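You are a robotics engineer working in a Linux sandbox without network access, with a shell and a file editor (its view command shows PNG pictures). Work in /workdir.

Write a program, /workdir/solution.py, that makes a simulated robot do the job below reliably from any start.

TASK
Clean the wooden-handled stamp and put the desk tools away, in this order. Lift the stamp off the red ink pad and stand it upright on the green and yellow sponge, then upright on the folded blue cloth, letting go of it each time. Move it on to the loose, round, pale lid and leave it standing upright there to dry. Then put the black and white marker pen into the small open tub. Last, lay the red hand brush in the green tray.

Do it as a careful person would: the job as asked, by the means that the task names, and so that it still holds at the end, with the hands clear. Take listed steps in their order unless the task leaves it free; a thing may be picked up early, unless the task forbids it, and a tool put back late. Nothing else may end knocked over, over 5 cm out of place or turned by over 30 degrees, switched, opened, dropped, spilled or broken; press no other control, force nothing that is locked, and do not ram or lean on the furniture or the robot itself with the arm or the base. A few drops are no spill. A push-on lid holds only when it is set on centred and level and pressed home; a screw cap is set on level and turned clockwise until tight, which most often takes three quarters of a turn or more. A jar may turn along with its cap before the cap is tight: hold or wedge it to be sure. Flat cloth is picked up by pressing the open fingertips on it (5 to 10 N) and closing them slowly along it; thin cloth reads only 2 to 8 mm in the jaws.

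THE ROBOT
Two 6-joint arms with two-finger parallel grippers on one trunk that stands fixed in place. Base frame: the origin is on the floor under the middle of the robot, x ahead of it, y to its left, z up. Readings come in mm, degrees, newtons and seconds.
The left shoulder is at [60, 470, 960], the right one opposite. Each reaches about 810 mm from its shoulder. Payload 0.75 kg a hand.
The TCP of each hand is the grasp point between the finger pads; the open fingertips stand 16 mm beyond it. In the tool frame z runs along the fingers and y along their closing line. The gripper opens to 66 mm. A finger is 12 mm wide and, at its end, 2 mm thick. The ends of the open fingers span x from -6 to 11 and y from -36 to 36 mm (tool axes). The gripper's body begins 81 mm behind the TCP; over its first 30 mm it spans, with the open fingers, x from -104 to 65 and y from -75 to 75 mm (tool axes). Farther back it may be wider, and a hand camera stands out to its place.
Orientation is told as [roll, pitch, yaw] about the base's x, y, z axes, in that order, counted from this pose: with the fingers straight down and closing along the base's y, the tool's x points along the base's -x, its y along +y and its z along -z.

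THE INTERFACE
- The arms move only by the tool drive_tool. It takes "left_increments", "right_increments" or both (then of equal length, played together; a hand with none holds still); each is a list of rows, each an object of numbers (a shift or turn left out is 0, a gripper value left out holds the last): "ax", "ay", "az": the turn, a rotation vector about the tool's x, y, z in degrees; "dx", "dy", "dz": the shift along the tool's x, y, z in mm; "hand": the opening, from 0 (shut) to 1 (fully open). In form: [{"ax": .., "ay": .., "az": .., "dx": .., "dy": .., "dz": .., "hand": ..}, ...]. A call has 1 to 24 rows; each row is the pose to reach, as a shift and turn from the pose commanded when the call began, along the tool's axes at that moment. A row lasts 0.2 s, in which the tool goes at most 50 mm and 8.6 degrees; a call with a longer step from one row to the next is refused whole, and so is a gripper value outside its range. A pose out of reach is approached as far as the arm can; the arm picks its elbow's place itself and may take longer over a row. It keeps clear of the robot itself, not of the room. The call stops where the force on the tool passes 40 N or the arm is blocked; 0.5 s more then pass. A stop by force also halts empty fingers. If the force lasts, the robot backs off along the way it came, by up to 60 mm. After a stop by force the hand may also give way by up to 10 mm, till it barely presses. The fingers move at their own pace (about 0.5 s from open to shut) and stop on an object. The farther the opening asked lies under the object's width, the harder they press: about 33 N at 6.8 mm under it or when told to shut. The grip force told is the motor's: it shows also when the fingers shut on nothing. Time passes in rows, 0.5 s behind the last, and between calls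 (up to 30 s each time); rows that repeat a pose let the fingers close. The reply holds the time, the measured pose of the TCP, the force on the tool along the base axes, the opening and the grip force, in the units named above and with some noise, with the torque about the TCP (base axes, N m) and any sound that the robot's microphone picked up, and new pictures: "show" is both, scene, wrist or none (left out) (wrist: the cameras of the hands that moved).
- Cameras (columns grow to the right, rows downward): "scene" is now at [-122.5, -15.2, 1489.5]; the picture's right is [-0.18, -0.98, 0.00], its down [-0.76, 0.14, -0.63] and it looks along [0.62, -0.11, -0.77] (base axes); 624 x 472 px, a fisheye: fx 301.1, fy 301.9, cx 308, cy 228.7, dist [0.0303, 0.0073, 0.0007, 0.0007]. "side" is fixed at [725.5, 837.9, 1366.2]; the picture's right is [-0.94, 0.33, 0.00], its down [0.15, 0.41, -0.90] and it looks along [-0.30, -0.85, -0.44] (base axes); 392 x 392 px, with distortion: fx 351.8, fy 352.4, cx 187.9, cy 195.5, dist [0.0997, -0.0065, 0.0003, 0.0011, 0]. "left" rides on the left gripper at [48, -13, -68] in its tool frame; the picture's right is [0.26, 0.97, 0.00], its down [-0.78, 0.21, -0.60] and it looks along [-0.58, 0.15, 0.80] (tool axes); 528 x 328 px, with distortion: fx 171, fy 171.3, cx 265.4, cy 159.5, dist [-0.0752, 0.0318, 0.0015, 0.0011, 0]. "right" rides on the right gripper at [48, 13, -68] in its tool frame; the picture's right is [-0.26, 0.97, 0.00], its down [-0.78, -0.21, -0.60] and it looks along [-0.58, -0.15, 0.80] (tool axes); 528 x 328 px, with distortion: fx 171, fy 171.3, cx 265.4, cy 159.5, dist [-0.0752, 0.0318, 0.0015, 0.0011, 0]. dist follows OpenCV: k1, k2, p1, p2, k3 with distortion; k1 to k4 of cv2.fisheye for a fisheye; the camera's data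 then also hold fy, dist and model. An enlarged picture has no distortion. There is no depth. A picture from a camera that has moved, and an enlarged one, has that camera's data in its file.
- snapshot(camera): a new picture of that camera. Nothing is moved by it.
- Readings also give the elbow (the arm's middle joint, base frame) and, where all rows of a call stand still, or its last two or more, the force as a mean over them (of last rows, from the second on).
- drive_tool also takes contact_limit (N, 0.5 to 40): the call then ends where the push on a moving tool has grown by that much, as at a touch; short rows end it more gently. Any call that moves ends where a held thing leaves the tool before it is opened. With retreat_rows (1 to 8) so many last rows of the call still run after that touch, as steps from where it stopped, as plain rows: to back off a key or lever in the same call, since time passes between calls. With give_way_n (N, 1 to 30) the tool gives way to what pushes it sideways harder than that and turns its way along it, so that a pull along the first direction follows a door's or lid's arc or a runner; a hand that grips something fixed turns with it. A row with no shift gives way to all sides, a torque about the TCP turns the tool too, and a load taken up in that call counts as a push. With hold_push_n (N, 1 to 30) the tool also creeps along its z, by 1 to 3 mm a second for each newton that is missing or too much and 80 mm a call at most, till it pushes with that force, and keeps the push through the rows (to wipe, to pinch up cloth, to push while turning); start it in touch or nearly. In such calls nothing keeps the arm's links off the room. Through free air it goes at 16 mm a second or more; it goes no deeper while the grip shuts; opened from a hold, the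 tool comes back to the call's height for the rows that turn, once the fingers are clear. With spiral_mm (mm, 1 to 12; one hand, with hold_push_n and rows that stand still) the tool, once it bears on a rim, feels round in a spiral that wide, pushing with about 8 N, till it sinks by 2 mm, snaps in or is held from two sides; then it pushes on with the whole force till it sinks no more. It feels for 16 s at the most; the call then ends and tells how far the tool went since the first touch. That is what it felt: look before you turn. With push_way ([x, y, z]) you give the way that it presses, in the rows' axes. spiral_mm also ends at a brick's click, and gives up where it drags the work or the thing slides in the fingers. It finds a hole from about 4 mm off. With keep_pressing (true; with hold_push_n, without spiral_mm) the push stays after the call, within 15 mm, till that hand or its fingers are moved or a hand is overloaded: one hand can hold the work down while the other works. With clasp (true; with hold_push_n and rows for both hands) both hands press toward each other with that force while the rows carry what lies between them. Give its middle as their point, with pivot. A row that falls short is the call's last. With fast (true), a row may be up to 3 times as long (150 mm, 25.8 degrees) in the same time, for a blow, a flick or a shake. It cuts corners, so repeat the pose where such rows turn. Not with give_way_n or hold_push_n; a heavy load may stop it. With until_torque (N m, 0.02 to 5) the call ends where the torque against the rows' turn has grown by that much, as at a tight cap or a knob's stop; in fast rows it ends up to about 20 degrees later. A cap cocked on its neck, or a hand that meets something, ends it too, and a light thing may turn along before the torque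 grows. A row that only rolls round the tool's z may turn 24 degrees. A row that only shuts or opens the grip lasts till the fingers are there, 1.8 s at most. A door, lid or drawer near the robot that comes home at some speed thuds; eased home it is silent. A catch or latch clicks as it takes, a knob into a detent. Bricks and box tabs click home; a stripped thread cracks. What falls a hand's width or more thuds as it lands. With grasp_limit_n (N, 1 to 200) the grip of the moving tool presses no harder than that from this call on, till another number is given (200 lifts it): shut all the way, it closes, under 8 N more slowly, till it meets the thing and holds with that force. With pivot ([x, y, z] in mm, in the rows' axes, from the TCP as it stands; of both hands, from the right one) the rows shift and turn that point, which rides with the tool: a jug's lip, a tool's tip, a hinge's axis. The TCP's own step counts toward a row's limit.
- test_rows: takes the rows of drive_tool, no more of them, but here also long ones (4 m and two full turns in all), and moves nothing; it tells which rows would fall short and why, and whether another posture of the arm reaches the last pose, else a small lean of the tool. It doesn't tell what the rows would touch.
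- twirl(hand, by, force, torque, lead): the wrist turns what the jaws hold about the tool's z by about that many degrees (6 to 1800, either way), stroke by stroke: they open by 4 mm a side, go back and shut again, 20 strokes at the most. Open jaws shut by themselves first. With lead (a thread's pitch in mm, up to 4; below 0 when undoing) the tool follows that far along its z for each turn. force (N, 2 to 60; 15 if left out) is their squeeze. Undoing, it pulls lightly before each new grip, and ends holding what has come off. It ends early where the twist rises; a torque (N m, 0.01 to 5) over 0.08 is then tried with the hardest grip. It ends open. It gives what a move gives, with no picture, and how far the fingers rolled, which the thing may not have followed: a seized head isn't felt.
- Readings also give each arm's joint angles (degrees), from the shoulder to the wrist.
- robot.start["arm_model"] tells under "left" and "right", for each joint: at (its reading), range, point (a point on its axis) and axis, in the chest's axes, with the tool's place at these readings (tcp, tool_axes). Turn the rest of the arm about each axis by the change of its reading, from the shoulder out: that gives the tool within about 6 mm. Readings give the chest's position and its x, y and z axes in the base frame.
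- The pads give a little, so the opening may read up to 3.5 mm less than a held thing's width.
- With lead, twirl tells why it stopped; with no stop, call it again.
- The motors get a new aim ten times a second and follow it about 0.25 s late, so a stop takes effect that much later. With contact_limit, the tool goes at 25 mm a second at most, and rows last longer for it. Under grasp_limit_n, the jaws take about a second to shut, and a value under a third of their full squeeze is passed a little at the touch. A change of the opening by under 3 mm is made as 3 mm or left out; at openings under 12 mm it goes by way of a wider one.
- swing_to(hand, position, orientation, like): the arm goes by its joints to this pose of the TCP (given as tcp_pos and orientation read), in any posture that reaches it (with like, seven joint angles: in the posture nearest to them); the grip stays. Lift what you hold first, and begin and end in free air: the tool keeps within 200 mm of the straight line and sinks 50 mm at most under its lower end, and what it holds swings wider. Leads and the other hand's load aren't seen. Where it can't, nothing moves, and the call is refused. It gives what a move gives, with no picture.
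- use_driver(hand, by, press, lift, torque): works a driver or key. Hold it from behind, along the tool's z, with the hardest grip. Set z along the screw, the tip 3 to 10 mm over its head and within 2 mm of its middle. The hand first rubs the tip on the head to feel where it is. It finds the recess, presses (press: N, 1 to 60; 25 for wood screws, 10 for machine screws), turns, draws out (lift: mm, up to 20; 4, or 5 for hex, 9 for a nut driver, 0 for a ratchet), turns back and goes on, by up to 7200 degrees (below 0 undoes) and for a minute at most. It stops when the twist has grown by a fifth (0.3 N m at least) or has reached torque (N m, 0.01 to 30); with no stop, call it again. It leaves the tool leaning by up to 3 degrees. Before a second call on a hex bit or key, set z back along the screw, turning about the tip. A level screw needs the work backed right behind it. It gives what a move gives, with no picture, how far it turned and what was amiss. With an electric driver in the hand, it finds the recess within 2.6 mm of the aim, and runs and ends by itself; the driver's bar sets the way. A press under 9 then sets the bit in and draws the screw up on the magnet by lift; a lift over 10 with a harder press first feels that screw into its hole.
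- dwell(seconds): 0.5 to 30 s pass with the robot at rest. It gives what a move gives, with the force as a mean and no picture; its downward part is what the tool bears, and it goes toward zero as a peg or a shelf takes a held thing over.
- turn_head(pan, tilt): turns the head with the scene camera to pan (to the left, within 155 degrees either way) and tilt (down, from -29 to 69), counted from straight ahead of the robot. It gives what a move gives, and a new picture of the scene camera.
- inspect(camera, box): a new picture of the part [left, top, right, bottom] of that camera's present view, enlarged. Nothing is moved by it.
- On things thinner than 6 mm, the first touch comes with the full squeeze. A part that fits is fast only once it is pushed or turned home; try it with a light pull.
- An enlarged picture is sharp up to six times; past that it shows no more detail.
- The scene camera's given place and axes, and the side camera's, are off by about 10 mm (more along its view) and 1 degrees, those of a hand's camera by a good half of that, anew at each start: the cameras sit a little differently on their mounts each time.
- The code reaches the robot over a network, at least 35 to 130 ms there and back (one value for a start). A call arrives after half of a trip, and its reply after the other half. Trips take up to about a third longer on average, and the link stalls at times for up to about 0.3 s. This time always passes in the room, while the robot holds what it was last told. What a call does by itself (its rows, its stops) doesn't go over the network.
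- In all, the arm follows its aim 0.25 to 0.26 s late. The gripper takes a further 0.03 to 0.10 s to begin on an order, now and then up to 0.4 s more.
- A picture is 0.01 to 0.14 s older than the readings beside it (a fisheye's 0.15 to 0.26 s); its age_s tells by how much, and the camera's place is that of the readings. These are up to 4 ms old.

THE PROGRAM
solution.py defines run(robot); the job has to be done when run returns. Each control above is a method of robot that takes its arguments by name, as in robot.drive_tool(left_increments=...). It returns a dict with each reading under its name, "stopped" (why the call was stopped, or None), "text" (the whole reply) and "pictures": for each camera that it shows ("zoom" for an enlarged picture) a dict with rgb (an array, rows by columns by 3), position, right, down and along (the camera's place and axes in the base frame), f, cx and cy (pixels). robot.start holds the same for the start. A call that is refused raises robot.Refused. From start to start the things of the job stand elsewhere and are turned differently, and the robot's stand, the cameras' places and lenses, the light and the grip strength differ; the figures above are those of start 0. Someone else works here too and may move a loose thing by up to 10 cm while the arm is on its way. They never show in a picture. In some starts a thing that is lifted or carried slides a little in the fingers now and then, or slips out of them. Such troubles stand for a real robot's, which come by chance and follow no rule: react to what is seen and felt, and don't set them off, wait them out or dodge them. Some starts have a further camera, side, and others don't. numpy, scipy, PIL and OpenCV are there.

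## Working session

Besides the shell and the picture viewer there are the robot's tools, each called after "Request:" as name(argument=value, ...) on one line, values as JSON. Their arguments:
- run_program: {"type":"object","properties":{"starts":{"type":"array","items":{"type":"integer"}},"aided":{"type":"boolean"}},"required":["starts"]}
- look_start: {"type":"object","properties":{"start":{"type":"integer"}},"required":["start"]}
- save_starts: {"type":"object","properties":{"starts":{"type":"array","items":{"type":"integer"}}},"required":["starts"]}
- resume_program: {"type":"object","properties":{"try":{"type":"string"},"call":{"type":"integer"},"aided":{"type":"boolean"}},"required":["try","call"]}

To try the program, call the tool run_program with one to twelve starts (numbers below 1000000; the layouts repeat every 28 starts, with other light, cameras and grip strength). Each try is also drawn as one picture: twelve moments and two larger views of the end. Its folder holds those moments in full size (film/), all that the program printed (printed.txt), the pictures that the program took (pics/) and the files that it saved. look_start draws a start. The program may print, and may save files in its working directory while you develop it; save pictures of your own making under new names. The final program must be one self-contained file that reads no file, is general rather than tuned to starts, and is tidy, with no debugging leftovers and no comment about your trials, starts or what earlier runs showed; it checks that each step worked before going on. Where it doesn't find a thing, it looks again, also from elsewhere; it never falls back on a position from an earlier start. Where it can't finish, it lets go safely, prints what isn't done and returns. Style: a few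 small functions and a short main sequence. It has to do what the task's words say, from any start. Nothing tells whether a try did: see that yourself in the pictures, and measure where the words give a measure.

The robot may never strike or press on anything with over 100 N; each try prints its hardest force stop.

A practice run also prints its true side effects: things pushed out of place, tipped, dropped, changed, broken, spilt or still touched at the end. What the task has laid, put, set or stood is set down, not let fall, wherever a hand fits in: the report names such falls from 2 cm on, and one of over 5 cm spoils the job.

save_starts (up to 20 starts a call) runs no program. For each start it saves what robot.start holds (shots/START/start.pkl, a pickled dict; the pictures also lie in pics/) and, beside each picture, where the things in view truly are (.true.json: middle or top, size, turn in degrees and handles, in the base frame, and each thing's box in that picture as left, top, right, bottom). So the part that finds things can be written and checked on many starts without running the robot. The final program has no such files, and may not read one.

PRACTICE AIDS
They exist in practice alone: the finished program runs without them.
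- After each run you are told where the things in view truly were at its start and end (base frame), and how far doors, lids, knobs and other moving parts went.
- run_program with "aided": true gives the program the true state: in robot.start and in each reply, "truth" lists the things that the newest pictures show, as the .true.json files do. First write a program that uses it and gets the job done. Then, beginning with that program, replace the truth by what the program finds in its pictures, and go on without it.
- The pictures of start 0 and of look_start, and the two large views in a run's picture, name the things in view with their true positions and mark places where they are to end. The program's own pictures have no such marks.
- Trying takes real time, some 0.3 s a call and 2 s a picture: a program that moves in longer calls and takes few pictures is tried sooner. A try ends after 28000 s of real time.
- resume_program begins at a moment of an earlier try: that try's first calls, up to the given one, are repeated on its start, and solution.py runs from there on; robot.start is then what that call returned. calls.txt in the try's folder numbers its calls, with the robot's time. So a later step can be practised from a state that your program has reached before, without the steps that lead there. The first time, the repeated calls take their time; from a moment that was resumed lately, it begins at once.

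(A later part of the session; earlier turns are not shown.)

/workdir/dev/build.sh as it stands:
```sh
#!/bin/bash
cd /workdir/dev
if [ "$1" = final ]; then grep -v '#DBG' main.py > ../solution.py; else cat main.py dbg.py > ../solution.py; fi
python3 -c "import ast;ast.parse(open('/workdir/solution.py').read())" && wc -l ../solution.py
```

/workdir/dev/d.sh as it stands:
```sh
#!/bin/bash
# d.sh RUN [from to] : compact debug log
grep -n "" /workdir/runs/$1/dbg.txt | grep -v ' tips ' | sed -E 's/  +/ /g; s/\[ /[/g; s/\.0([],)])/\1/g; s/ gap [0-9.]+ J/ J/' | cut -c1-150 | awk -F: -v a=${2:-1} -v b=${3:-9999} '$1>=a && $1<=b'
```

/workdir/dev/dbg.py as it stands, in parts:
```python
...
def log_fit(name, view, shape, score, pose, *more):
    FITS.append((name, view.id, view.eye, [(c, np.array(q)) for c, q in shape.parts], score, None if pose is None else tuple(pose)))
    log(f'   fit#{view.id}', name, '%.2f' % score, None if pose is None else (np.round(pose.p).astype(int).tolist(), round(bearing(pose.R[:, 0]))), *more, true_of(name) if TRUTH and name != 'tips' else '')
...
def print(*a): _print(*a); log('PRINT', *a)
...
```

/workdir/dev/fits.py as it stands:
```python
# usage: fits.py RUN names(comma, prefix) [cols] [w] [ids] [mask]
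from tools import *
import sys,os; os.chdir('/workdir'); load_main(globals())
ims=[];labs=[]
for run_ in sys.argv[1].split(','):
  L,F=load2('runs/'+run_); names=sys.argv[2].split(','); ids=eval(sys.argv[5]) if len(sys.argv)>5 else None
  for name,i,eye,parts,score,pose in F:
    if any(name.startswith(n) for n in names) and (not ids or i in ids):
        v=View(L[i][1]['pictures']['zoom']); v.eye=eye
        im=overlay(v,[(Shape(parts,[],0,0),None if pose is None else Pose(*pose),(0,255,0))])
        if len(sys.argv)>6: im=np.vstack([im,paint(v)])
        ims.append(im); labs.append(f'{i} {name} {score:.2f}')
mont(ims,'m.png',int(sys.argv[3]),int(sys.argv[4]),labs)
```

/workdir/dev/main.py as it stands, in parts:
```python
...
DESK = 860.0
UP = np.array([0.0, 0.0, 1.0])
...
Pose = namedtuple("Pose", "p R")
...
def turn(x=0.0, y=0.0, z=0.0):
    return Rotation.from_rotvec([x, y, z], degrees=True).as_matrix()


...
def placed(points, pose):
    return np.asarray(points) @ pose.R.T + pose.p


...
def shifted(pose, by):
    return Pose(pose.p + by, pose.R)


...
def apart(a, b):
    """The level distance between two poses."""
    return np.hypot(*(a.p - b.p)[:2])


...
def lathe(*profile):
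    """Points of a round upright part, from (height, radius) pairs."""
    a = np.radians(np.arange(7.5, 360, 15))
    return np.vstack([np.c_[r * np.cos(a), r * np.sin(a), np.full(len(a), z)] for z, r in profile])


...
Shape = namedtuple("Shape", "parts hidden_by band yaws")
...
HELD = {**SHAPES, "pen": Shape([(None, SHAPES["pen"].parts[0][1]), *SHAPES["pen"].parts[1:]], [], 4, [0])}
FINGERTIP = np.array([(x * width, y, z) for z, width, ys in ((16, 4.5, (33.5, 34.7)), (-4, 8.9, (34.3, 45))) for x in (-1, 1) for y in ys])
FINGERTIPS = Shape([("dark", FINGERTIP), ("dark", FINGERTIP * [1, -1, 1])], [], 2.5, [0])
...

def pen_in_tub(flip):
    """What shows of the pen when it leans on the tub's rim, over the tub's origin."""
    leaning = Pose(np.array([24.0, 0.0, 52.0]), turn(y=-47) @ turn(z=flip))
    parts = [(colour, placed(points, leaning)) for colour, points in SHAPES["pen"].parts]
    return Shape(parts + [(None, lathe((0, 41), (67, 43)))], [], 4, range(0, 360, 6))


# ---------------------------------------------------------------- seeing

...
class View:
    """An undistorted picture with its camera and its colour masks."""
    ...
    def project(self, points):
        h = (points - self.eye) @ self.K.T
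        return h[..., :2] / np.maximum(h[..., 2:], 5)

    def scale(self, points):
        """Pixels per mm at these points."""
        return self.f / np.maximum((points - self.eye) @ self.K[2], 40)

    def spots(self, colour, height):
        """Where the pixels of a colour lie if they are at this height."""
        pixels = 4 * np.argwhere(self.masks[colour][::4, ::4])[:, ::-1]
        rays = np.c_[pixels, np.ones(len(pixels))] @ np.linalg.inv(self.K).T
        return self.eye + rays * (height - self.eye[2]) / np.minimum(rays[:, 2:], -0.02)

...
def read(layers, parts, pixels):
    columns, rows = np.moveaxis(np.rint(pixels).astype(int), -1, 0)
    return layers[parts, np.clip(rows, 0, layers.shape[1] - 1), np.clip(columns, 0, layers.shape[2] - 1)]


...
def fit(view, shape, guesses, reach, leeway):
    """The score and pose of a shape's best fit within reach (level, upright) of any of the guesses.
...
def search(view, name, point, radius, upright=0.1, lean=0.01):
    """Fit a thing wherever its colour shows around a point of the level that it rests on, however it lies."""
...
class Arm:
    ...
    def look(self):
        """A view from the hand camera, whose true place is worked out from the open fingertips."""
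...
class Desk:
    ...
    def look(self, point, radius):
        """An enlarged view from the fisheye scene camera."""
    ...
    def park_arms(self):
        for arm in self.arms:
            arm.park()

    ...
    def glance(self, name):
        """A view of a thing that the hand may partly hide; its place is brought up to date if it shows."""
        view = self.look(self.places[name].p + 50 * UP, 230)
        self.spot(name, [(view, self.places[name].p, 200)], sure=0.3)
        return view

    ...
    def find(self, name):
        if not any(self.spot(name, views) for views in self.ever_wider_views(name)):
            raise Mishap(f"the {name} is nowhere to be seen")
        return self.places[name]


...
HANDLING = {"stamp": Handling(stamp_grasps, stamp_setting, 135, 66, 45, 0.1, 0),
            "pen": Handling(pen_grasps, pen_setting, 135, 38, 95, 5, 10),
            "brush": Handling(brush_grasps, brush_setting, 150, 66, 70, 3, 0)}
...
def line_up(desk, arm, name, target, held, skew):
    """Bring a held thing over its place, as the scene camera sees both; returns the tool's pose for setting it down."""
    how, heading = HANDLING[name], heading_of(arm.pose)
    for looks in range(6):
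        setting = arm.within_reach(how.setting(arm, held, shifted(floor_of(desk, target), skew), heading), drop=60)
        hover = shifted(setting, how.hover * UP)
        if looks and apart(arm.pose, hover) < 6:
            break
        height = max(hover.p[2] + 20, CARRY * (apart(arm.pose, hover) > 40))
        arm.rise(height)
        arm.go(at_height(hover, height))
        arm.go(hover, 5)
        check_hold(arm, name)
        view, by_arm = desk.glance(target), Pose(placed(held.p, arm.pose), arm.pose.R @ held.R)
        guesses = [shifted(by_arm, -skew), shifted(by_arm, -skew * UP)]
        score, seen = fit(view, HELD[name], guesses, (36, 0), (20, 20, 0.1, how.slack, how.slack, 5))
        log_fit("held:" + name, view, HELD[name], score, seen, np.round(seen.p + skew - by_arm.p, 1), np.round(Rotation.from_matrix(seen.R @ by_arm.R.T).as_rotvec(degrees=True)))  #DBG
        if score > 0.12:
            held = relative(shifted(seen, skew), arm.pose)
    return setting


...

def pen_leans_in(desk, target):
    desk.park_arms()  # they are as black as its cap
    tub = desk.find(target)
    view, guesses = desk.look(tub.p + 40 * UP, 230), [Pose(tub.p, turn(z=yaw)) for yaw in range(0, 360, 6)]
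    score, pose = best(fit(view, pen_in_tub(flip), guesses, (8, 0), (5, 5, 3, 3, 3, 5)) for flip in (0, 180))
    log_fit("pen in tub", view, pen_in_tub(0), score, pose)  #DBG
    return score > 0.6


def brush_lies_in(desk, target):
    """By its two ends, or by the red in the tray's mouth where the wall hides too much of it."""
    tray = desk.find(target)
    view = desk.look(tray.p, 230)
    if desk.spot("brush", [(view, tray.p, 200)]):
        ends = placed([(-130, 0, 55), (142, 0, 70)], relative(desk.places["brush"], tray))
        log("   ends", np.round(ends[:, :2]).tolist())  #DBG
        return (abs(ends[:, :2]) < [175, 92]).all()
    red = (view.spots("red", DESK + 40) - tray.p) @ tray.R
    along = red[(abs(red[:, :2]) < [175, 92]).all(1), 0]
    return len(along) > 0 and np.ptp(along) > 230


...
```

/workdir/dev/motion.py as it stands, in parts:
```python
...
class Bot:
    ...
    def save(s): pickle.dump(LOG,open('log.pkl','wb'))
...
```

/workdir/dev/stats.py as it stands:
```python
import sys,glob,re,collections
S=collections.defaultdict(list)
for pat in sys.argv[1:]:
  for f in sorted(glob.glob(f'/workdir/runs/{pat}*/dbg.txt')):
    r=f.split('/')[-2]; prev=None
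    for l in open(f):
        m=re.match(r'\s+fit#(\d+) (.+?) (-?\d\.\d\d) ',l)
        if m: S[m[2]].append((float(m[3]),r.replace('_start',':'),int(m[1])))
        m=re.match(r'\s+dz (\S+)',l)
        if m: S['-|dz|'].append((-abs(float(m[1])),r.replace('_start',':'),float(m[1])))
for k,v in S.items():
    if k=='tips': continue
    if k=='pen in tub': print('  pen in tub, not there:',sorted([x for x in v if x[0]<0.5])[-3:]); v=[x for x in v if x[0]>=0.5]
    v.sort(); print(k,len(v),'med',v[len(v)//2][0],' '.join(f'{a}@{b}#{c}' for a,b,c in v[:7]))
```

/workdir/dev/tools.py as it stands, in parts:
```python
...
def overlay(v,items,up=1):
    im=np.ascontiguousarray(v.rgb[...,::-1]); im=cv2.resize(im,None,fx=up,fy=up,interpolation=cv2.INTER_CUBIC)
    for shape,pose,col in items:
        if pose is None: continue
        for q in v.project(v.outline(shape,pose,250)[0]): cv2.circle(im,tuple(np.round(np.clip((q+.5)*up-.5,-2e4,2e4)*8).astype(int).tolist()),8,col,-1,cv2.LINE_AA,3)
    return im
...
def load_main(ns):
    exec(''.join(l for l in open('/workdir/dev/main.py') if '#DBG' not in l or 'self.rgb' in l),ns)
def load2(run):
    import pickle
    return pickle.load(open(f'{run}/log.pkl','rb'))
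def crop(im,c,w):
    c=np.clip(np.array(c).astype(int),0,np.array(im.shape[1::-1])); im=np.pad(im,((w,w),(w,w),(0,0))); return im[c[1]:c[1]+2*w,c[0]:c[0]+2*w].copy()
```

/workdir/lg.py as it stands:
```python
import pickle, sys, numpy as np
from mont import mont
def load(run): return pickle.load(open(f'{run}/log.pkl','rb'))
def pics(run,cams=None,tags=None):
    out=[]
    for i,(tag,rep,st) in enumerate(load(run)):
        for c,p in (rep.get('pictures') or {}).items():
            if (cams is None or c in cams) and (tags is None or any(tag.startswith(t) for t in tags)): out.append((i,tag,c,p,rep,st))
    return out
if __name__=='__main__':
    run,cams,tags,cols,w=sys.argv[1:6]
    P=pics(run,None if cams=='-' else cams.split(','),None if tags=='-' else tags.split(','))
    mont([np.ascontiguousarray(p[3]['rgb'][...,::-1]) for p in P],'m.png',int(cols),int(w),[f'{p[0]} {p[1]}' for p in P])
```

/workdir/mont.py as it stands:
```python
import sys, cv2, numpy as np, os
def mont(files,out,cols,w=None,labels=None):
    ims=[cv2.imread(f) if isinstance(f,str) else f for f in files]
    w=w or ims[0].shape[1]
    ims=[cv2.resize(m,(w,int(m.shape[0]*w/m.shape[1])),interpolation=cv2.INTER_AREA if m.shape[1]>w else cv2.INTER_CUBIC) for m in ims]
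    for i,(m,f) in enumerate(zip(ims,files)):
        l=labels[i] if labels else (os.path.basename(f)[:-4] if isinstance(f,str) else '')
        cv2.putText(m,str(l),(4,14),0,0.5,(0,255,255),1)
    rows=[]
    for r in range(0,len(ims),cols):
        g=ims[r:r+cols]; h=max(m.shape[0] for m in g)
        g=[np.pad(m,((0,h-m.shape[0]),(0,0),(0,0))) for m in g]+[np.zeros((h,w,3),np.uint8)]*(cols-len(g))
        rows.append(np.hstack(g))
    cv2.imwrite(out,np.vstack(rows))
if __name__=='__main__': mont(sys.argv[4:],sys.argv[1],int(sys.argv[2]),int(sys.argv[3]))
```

```bash
cd /workdir/dev && python3 - <<'E'
s=open('main.py').read()
def rep(a,b):
    global s
    assert s.count(a)==1,(a,s.count(a))
    s=s.replace(a,b)
i=s.index('def pen_in_tub(flip):'); j=s.index('# ---------------------------------------------------------------- seeing')
s=s[:i]+s[j:]
rep('''FINGERTIP = np.array(''','''# What shows of the pen when it leans on the tub's rim, over the tub's origin.
LEANING = Pose(np.array([24.0, 0.0, 52.0]), turn(y=-47) @ turn(z=180))
PEN_IN_TUB = Shape([*((colour, placed(points, LEANING)) for colour, points in HELD["pen"].parts), (None, lathe((0, 41), (67, 43)))],
                   [], 4, range(0, 360, 6))
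FINGERTIP = np.array(''')
i=s.index('def pen_leans_in('); j=s.index('def brush_lies_in')
s=s[:i]+'''def pen_leans_in(desk, target):
    """A black end sticks out of the tub, and no pen lies beside it."""
    desk.park_arms()  # they are black, too
    tub = desk.find(target)
    view, guesses = desk.look(tub.p + 40 * UP, 230), [Pose(tub.p, turn(z=yaw)) for yaw in PEN_IN_TUB.yaws]
    score, pose = fit(view, PEN_IN_TUB, guesses, (8, 0), (5, 5, 3, 3, 3, 5))
    log_fit("pen in tub", view, PEN_IN_TUB, score, pose)  #DBG
    return score > 0.3 and search(view, "pen", tub.p, 200)[0] < 0.55


'''+s[j:]
open('main.py','w').write(s)
E
./build.sh; python3 stats.py 019 020 | cut -c1-220
```

```text
860 ../solution.py
core 19 med 0.96 0.95@019:51#6 0.96@019:49#6 0.96@019:50#6 0.96@019:52#6 0.96@019:53#6 0.96@019:54#7 0.96@019:55#6
stamp 154 med 0.9 0.58@020:64#7 0.6@020:64#11 0.64@020:51#10 0.65@019:51#10 0.65@019:70#10 0.65@020:56#11 0.66@019:51#73
pen 67 med 0.76 0.01@020:49#227 0.02@020:49#210 0.03@020:49#176 0.03@020:49#193 0.06@020:49#159 0.08@020:49#155 0.1@020:49#189
brush 70 med 0.85 0.57@020:74#159 0.59@020:74#8 0.66@020:64#133 0.69@019:49#8 0.7@019:53#8 0.7@019:53#137 0.7@020:64#9
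sponge 109 med 0.71 0.39@020:61#65 0.42@020:61#70 0.43@020:59#38 0.44@019:70#40 0.45@020:61#41 0.45@020:61#43 0.46@019:70#35
cloth 111 med 0.77 0.49@019:70#60 0.51@019:70#72 0.51@019:70#76 0.52@019:70#66 0.53@019:53#62 0.54@019:53#66 0.55@019:53#56
tub 152 med 0.84 -0.06@020:80#106 -0.0@019:52#102 0.12@020:74#114 0.25@020:64#123 0.26@019:50#102 0.29@020:49#102 0.31@019:69#111
lid 122 med 0.77 0.43@020:74#96 0.49@020:74#102 0.54@020:74#112 0.54@020:74#190 0.55@019:51#102 0.56@020:51#115 0.57@020:74#107
tray 118 med 0.77 0.31@020:74#179 0.32@020:74#174 0.45@019:53#157 0.46@019:53#153 0.46@020:74#8 0.46@020:74#183 0.47@020:74#158
hand:stamp 118 med 0.84 0.17@019:55#50 0.21@020:64#44 0.22@020:80#44 0.31@019:50#47 0.31@020:55#49 0.34@019:52#43 0.42@019:49#45
held:stamp 92 med 0.35 0.12@020:64#27 0.13@019:52#55 0.14@019:49#59 0.14@019:49#66 0.14@019:50#59 0.19@019:52#61 0.2@019:52#91
-|dz| 93 med -1.6 -14.1@020:59#14.1 -6.1@020:64#-6.1 -6.0@020:61#6.0 -5.5@020:56#-5.5 -5.1@019:55#-5.1 -4.7@019:52#-4.7 -3.9@020:80#-3.9
hand:pen 50 med 0.76 -0.96@020:56#137 -0.04@019:49#177 -0.03@019:49#116 -0.01@019:49#162 0.0@019:49#192 0.01@019:49#131 0.04@020:49#108
  pen in tub, not there: [(0.43, '020:49', 213), (0.47, '020:49', 144), (0.47, '020:49', 230)]
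pen in tub 34 med 0.9 0.8@020:80#146 0.8@020:80#184 0.81@020:51#157 0.82@020:56#219 0.83@020:51#191 0.83@020:74#157 0.85@020:56#183
held:pen 35 med 0.51 -0.24@020:59#144 0.14@019:70#132 0.19@019:70#139 0.32@020:64#116 0.36@019:70#144 0.38@020:64#120 0.4@019:50#119
hand:brush 34 med 0.9 0.65@020:61#203 0.66@020:74#164 0.68@020:64#139 0.7@020:51#164 0.71@019:57#153 0.72@019:51#150 0.75@020:61#201
held:brush 31 med 0.67 0.44@020:59#173 0.49@019:69#161 0.51@019:69#166 0.51@020:64#151 0.53@019:52#161 0.57@020:80#164 0.58@020:64#157
```

```bash
cd /workdir && n=$(grep -n '== pen' runs/020_start59/dbg.txt | head -1 | cut -d: -f1); dev/d.sh 020_start59 $((n+4)) $((n+40)) | cut -c1-140; python3 dev/fits.py 020_start59,019_start70 "held:pen" 5 260 None mask; cp m.png m2.png; python3 dev/fits.py 020_start74 "tray" 5 260 "[8,158,174,179,183]" mask;  python3 -c "
from PIL import Image
a,b=Image.open('m2.png'),Image.open('m.png'); c=Image.new('RGB',(max(a.width,b.width),a.height+b.height)); c.paste(a,(0,0)); c.paste(b,(0,a.height)); c.save('m.png')"
```

```text
183: fit#127 hand:pen 0.83 ([285, -193, 854], 23) [18.9 18.2 -5.7] ([268, -188, 869], 21, 0)
184: m#128 go<approach r t=161 [320 -179 920] e [-4.6 -3.4 -5.5] [-1 1 0] F [-11 -11 -1] J [48 12 102 0 67 25]
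185: m#129 go<approach r t=162 [324 -175 925] e [-0. 1.2 -0.9] [0 0 0] F [-10 -11 -2] J [48 12 101 0 67 25]
187: fit#130 hand:pen 0.89 ([275, -192, 859], 23) [-9.3 0.5 4.3] ([268, -188, 869], 21, 0)
188: grip 38 gap 38.0
189: m#132 go<pick r t=164 [319 -173 912] e [4.2 2.6 5.6] [1 -1 0] F [3 2 6] J [49 12 104 0 64 26]
190: m#133 go<pick r t=165 [315 -175 906] e [0.3 0.5 -0.2] [0 0 0] F [3 1 6] J [49 12 104 0 63 26]
191: m#134 pick<transfer r t=168 [316 -175 886] e [0. 0. 0.] [0 0 0] F [2 3 7] J [49 14 106 0 60 26]
192: m#135 pick<transfer r t=171 [316 -175 875] e [0. 0. 0.] [0 0 0] F [0 1 5] J [49 15 107 0 58 26]
193: m#136 pick<transfer r t=174 [316 -175 875] e [0. 0. 0.] [0 0 0] F [2 3 13] J [49 15 107 0 58 26]
194: m#137 pick<transfer r t=175 [316 -175 875] e [-0.1 -0.1 -3. ] [0 0 0] F [3 1 8] J [49 15 107 0 58 26]
195: grip 0 gap 19.0
196: truth grasped pen ([268, -189, 869], 19, 0)
197: m#139 rise<pick r t=178 [314 -176 1009] e [-1.9 -0.2 -15.7] [-2 2 0] F [0 -1 -10] J [49 8 90 0 85 26]
198: m#140 rise<pick r t=179 [314 -175 1024] e [0.3 0.6 -0.7] [0 0 0] F [0 -1 -10] J [49 8 87 0 88 26]
199: truth lifted pen ([264, -190, 1021], 21, 3)
200: m#141 rise<line_up r t=180 [314 -176 1102] e [-0.5 -0.4 5.1] [1 -1 0] F [-5 -6 -10] J [49 8 72 0 102 26]
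201: m#142 go<line_up r t=184 [571 -189 1113] e [-3.9 0.8 16. ] [1 -1 1] F [1 1 6] J [19 14 83 55 38 -65]
202: m#143 go<line_up r t=185 [576 -191 1079] e [1.6 -2. 2. ] [0 0 0] F [3 0 6] J [19 15 86 58 35 -70]
203: fit#144 tub 0.88 ([545, -234, 860], -3) ([539, -206, 894], -124, 0)
204: fit#144 held:pen -0.24 ([591, -247, 1022], 57) [28.2 -32.1 -0.8] [-3. 1. 1.] ([574, -213, 1043], 42, 70)
205: truth hover pen ([574, -213, 1043], 42, 70)
206: m#145 go<put r t=187 [574 -192 1004] e [0.7 -0.5 -0.4] [0 0 0] F [3 0 6] J [19 20 95 77 30 -92]
207: m#146 go<put r t=189 [574 -192 982] e [1. -0.2 0.1] [0 0 0] F [2 -1 6] J [19 21 97 83 29 -99]
208: truth down pen ([574, -216, 945], 42, 69)
209: dz 0.1
210: fit#147 tub 0.73 ([545, -235, 860], -2) ([542, -208, 894], -124, 0)
211: grip 48.4 gap 48.4
212: m#149 let_go<put r t=192 [547 -228 1024] e [3.1 2. -17.8] [-1 2 0] F [17 6 -3] J [15 12 101 71 34 -87]
213: grip 66 gap 66.0
214: m#151 rise<let_go r t=194 [544 -229 1064] e [-2.4 -0.6 -6. ] [0 1 0] F [-2 2 -10] J [15 9 97 61 38 -75]
215: truth left pen ([547, -190, 919], 52, 114)
216: truth left tub ([544, -208, 894], -123, 0)
217: m#153 park<park_arms r t=201 [10 -727 1144] e [-5.2 -5.7 -15.9] [3 -3 0] F [1 -2 -10] J [-103 -14 89 3 109 -2]
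218: fit#154 tub 0.78 ([549, -237, 860], -2) ([544, -208, 894], -123, 0)
```

View /workdir/m.png

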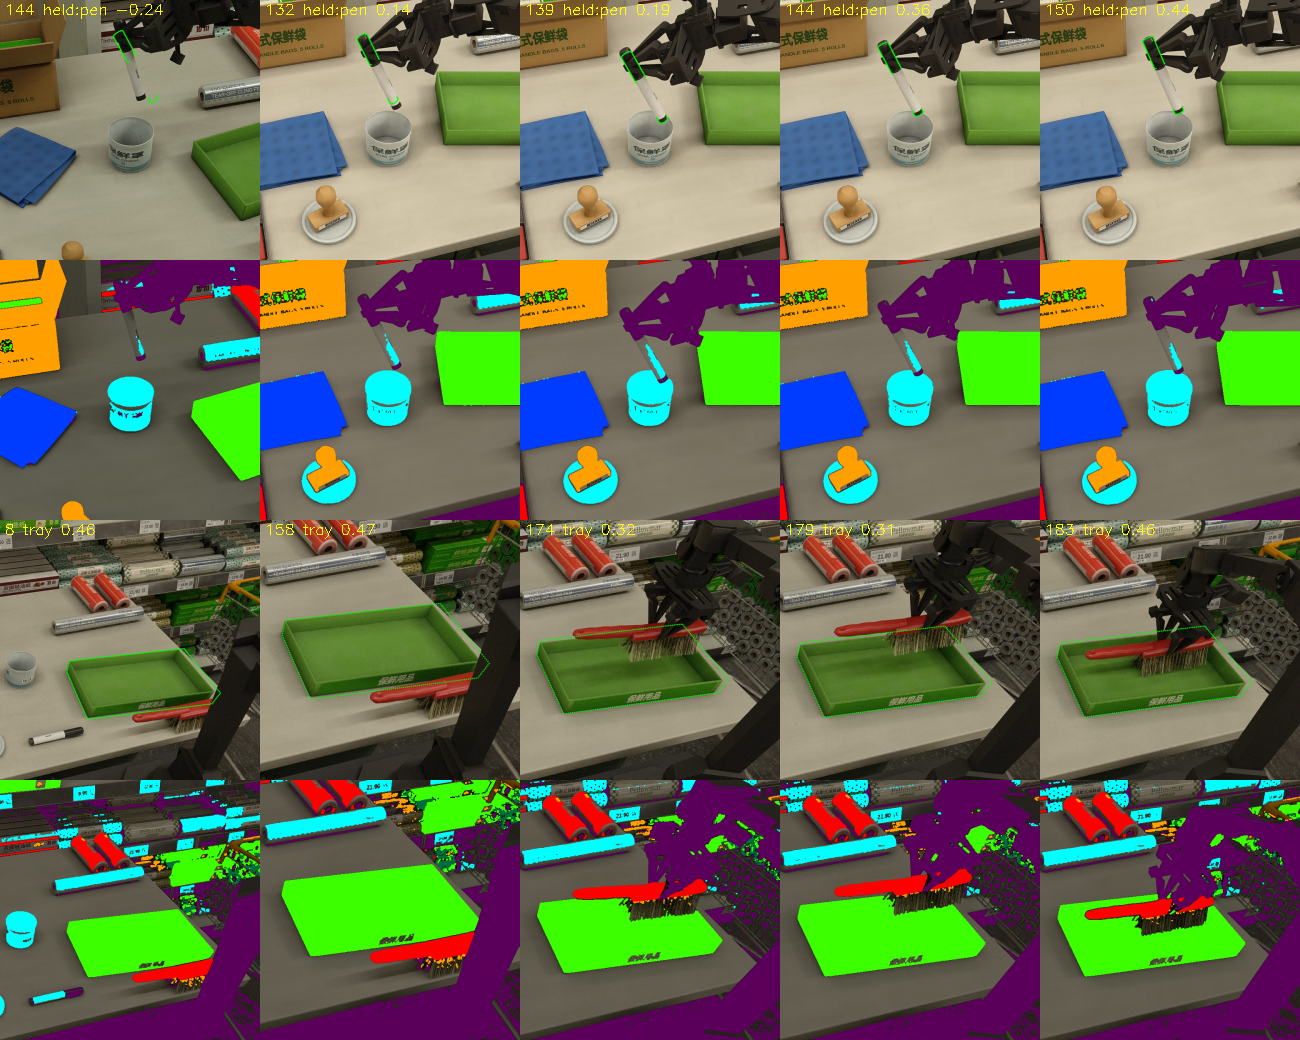

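```bash
cd /workdir/dev && cat > t_held.py <<'E'
from tools import *
import os,glob,re; os.chdir('/workdir'); load_main(globals())
ims=[];labs=[];mouth=[]
for r in sorted(glob.glob('runs/01[489]_start*')+glob.glob('runs/020_start*')):
    L,F=load2(r); txt=open(r+'/dbg.txt').read(); first=True; tub=None
    for name,i,eye,parts,score,pose in F:
        if name=='tub' and score>0.25: tub=Pose(*pose)
        if name=='pen in tub' or name=='tub' and i<9:
            v=View(L[i][1]['pictures']['zoom'] if name!='tub' else L[7][1]['pictures']['zoom'])
            mouth.append((int((np.hypot(*(v.spots("sooty", DESK + 67) - tub.p).T[:2]) < 34).sum()), name=='tub' or score<0.1, r[5:]))
        if name!='held:pen' or not first: continue
        first=False
        m=re.search(rf'fit#{i} held:pen .*?\) \[([^\]]*)\] \[([^\]]*)\]',txt); d=np.array(m[1].split(),float); rv=np.array(m[2].split(),float)
        seen=Pose(*pose); guess=Pose(seen.p-d,turn(*-rv)@seen.R)
        v=View(L[i][1]['pictures']['zoom'])
        if guess.R[2,0]<0: continue
        sh=HELD['pen']; sh=sh._replace(parts=[sh.parts[0],(None,sh.parts[1][1]),sh.parts[2]])
        s,p=fit(v,sh,[guess],(44,0),(20,20,0.1,5,5,5))
        tip=lambda q:placed([-64,0,9],q)
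        print(r[5:],f'{score:.2f} {s:.2f}',np.round(tip(seen)-tip(guess)).astype(int),np.round(tip(p)-tip(guess)).astype(int))
        ims.append(crop(overlay(v,[(sh,p,(0,255,0))]),v.project(placed([-30,0,9],guess)),int(v.scale(p.p)*110))); labs.append(f'{r[-2:]} {s:.2f}')
mont(ims,'m.png',9,140,labs)
print('empty',sorted(m[0] for m in mouth if m[1])[-8:]); print('full',sorted(m[0] for m in mouth if not m[1]))
E
python3 t_held.py
```

```text
014_start0 0.46 0.52 [-9 -2  0] [ 45 -18   0]
014_start11 0.43 0.41 [-5 -3 -1] [-5 -3  0]
014_start14 0.53 0.48 [ 4 -4  1] [ 6 -4  0]
014_start16 0.43 0.52 [-7  0  1] [-6  0  0]
014_start17 0.48 0.42 [ 11 -14   0] [ 10 -14   0]
014_start19 0.49 0.53 [-2 -6  2] [ 0 -6  0]
014_start36 0.46 0.41 [ 21 -10   0] [ 21 -10   0]
018_start1 0.44 0.42 [-13  20   0] [-13  20   0]
018_start13 0.49 0.47 [13 -3  1] [15 -4  0]
018_start2 0.49 0.42 [  3 -18  -1] [  2 -17   0]
018_start20 0.43 0.47 [20 -4  0] [20 -4  0]
018_start5 0.51 0.48 [ 0 -5 -1] [ 0 -5  0]
018_start6 0.41 0.42 [8 0 1] [9 0 0]
018_start9 0.52 0.53 [19  1 -3] [15  2  0]
019_start50 0.40 0.45 [4 4 0] [3 4 0]
019_start53 0.45 0.55 [-2  1  2] [0 0 0]
019_start54 0.51 0.47 [6 7 1] [7 7 0]
019_start57 0.45 0.48 [-10  12  -1] [-11  12   0]
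019_start69 0.42 0.47 [ 8 -3  2] [ 9 -3  0]
019_start70 0.14 0.48 [33 -2 -1] [16 -2  0]
020_start56 0.45 0.55 [-2 -4  1] [ 50 -20   0]
020_start59 -0.24 0.78 [ 28 -35   1] [ 39 -16   0]
020_start61 0.44 0.53 [16  0  1] [18 -1  0]
020_start64 0.32 0.47 [20 -5  2] [22 -5  0]
empty [0, 0, 0, 0, 0, 0, 83, 117]
full [0, 1, 1, 1, 4, 4, 4, 5, 6, 7, 7, 7, 9, 9, 9, 9, 10, 10, 11, 12, 12, 12, 13, 14, 14, 14, 14, 14, 15, 15, 15, 15, 16, 17, 17, 18, 18, 18, 18, 19, 19, 19, 20, 21, 21, 21, 23, 25, 25, 25, 26, 26, 27, 28, 29, 29, 30, 32, 32, 32, 33, 33, 34, 36, 39, 39, 39, 41, 41, 42, 43, 60, 154, 160]
```

View /workdir/m.png

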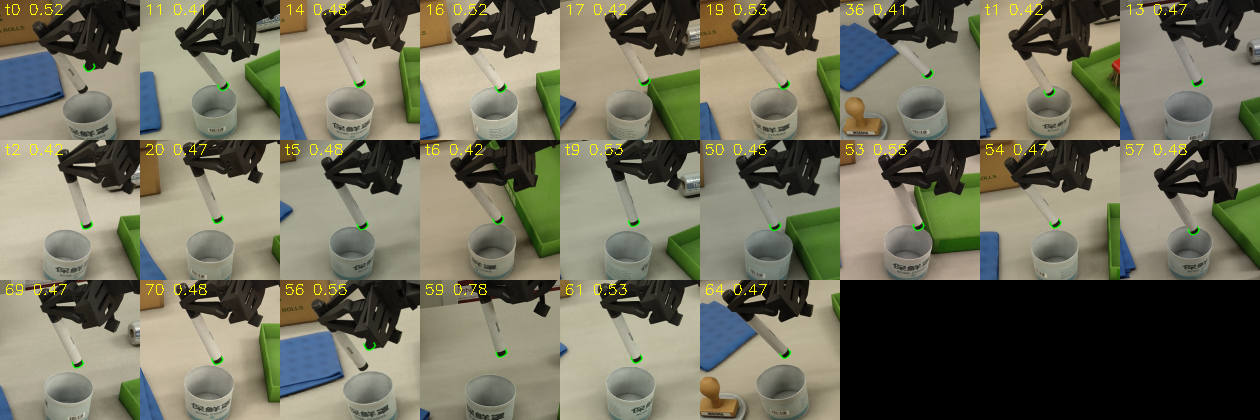

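```bash
cd /workdir/dev && cat > t_held.py <<'E'
from tools import *
import os,glob,re; os.chdir('/workdir'); load_main(globals())
ims=[];labs=[]
for r in sorted(glob.glob('runs/01[489]_start*')+glob.glob('runs/020_start*')):
    L,F=load2(r); txt=open(r+'/dbg.txt').read(); first=True
    for name,i,eye,parts,score,pose in F:
        if name!='held:pen' or not first: continue
        first=False
        m=re.search(rf'fit#{i} held:pen .*?\) \[([^\]]*)\] \[([^\]]*)\]',txt); d=np.array(m[1].split(),float); rv=np.array(m[2].split(),float)
        seen=Pose(*pose); guess=Pose(seen.p-d,turn(*-rv)@seen.R)
        v=View(L[i][1]['pictures']['zoom']); sh=HELD['pen']; e=np.sign(guess.R[2,0])
        pivot=placed([43*e,0,16],guess); gs=[]
        for a in (0,-10,10):
            Q=turn(*a*guess.R[:,1]); gs.append(Pose(pivot+Q@(guess.p-pivot),Q@guess.R))
        s,p=fit(v,sh,gs,(48,0),(20,20,0.1,5,5,5))
        tip=lambda q:placed([-64*e,0,9],q)
        if abs(s-score)>0.06 or np.linalg.norm(tip(seen)-tip(p))>6: print(r[5:],f'{score:.2f} {s:.2f}',np.round(tip(seen)-tip(guess)).astype(int),np.round(tip(p)-tip(guess)).astype(int))
        ims.append(crop(overlay(v,[(sh,p,(0,255,0))]),v.project(placed([0,0,9],guess)),int(v.scale(p.p)*110))); labs.append(f'{r[-2:]} {s:.2f}')
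mont(ims,'m.png',9,140,labs)
E
python3 t_held.py
```

```text
019_start53 0.45 0.46 [-2  1  2] [-6  2  6]
019_start69 0.42 0.48 [ 8 -3  2] [ 3 -1  5]
019_start70 0.14 0.16 [33 -2 -1] [17 -1  5]
020_start49 0.60 0.71 [49 -2  1] [43  0  6]
020_start59 -0.24 0.15 [ 28 -35   1] [ 47 -18  -6]
020_start64 0.32 0.44 [20 -5  2] [13 -5  8]
```

View /workdir/m.png

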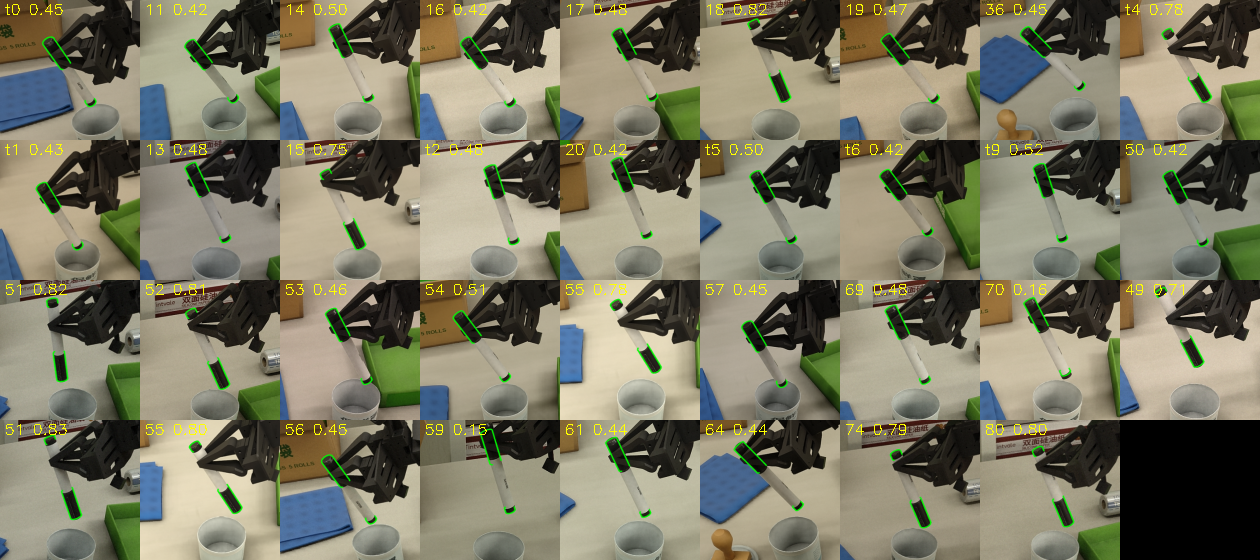

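```bash
cd /workdir/dev && python3 - <<'E'
s=open('main.py').read()
def rep(a,b):
    global s
    assert s.count(a)==1,(a,s.count(a))
    s=s.replace(a,b)
rep('''        view, by_arm = desk.glance(target), Pose(placed(held.p, arm.pose), arm.pose.R @ held.R)
        guesses = [shifted(by_arm, -skew), shifted(by_arm, -skew * UP)]
        score, seen = fit(view, HELD[name], guesses, (36, 0), (20, 20, 0.1, how.slack, how.slack, 5))
''','''        pivoted = [Pose(arm.pose.p, arm.pose.R @ turn(y=k * how.slack)) for k in (0, -2, 2)]
        guesses = [Pose(placed(held.p, tool) - offset, tool.R @ held.R) for tool in pivoted for offset in (skew, skew * UP)]
        view = desk.glance(target)
        score, seen = fit(view, HELD[name], guesses, (48, 0), (20, 20, 0.1, how.slack, how.slack, 5))
        by_arm = Pose(placed(held.p, arm.pose), arm.pose.R @ held.R)  #DBG
''')
rep("        if score > 0.12:\n","        if score > 0.06:\n")
rep('''    """A black end sticks out of the tub, and no pen lies beside it."""''','''    """A black end sticks out of the tub or shows in its mouth, and no pen lies beside it."""''')
rep('''    return score > 0.3 and search(view''','''    in_mouth = np.hypot(*(view.spots("sooty", DESK + 67) - tub.p).T[:2]) < 34
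    return (score > 0.3 or in_mouth.sum() > 4) and search(view''')
open('main.py','w').write(s)
E
./build.sh; cat > t_held2.py <<'E'
from tools import *
import os,glob,re; os.chdir('/workdir'); load_main(globals())
ims=[];labs=[];n=0
for r in sorted(glob.glob('runs/01[89]_start*')+glob.glob('runs/020_start*')):
    L,F=load2(r); txt=open(r+'/dbg.txt').read()
    for name,i,eye,parts,score,pose in F:
        if name not in('held:stamp','held:brush'): continue
        m=re.search(rf'fit#{i} {name} .*?\) \[([^\]]*)\] \[([^\]]*)\]',txt); d=np.array(m[1].split(),float); rv=np.array(m[2].split(),float)
        seen=Pose(*pose); guess=Pose(seen.p-d,turn(*-rv)@seen.R); k=name[5:]; sl=HANDLING[k].slack
        v=View(L[i][1]['pictures']['zoom']); sh=HELD[k]; n+=1
        s,p=fit(v,sh,[guess,shifted(guess,[15,15,0]),shifted(guess,[-15,-15,0])],(48,0),(20,20,0.1,sl,sl,5))
        if apart(p,seen)>5 or s<0.15:
            print(r[5:],i,name,f'{score:.2f} {s:.2f}',np.round(seen.p-guess.p).astype(int),np.round(p.p-guess.p).astype(int))
            ims.append(crop(overlay(v,[(sh,p,(0,255,0))]),v.project(placed([0,0,39],guess)),int(v.scale(p.p)*(90 if k=='stamp' else 170)))); labs.append(f'{r[-2:]} {s:.2f}')
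print(n); mont(ims,'m.png',7,170,labs)
E
python3 t_held2.py
```

```text
863 ../solution.py
018_start2 63 held:stamp 0.14 0.14 [-15   3   0] [-15   3   0]
018_start5 56 held:stamp 0.08 0.07 [-5 10  0] [-5 10  0]
018_start9 59 held:stamp 0.09 0.09 [2 6 0] [2 6 0]
019_start49 59 held:stamp 0.14 0.13 [ 4 -6  0] [ 4 -6  0]
019_start49 66 held:stamp 0.14 0.14 [0 0 0] [0 0 0]
019_start50 59 held:stamp 0.14 0.14 [3 0 0] [3 0 0]
019_start52 55 held:stamp 0.13 0.13 [4 2 0] [4 2 0]
020_start64 27 held:stamp 0.12 0.12 [ 6 -3  0] [ 6 -3  0]
173
```

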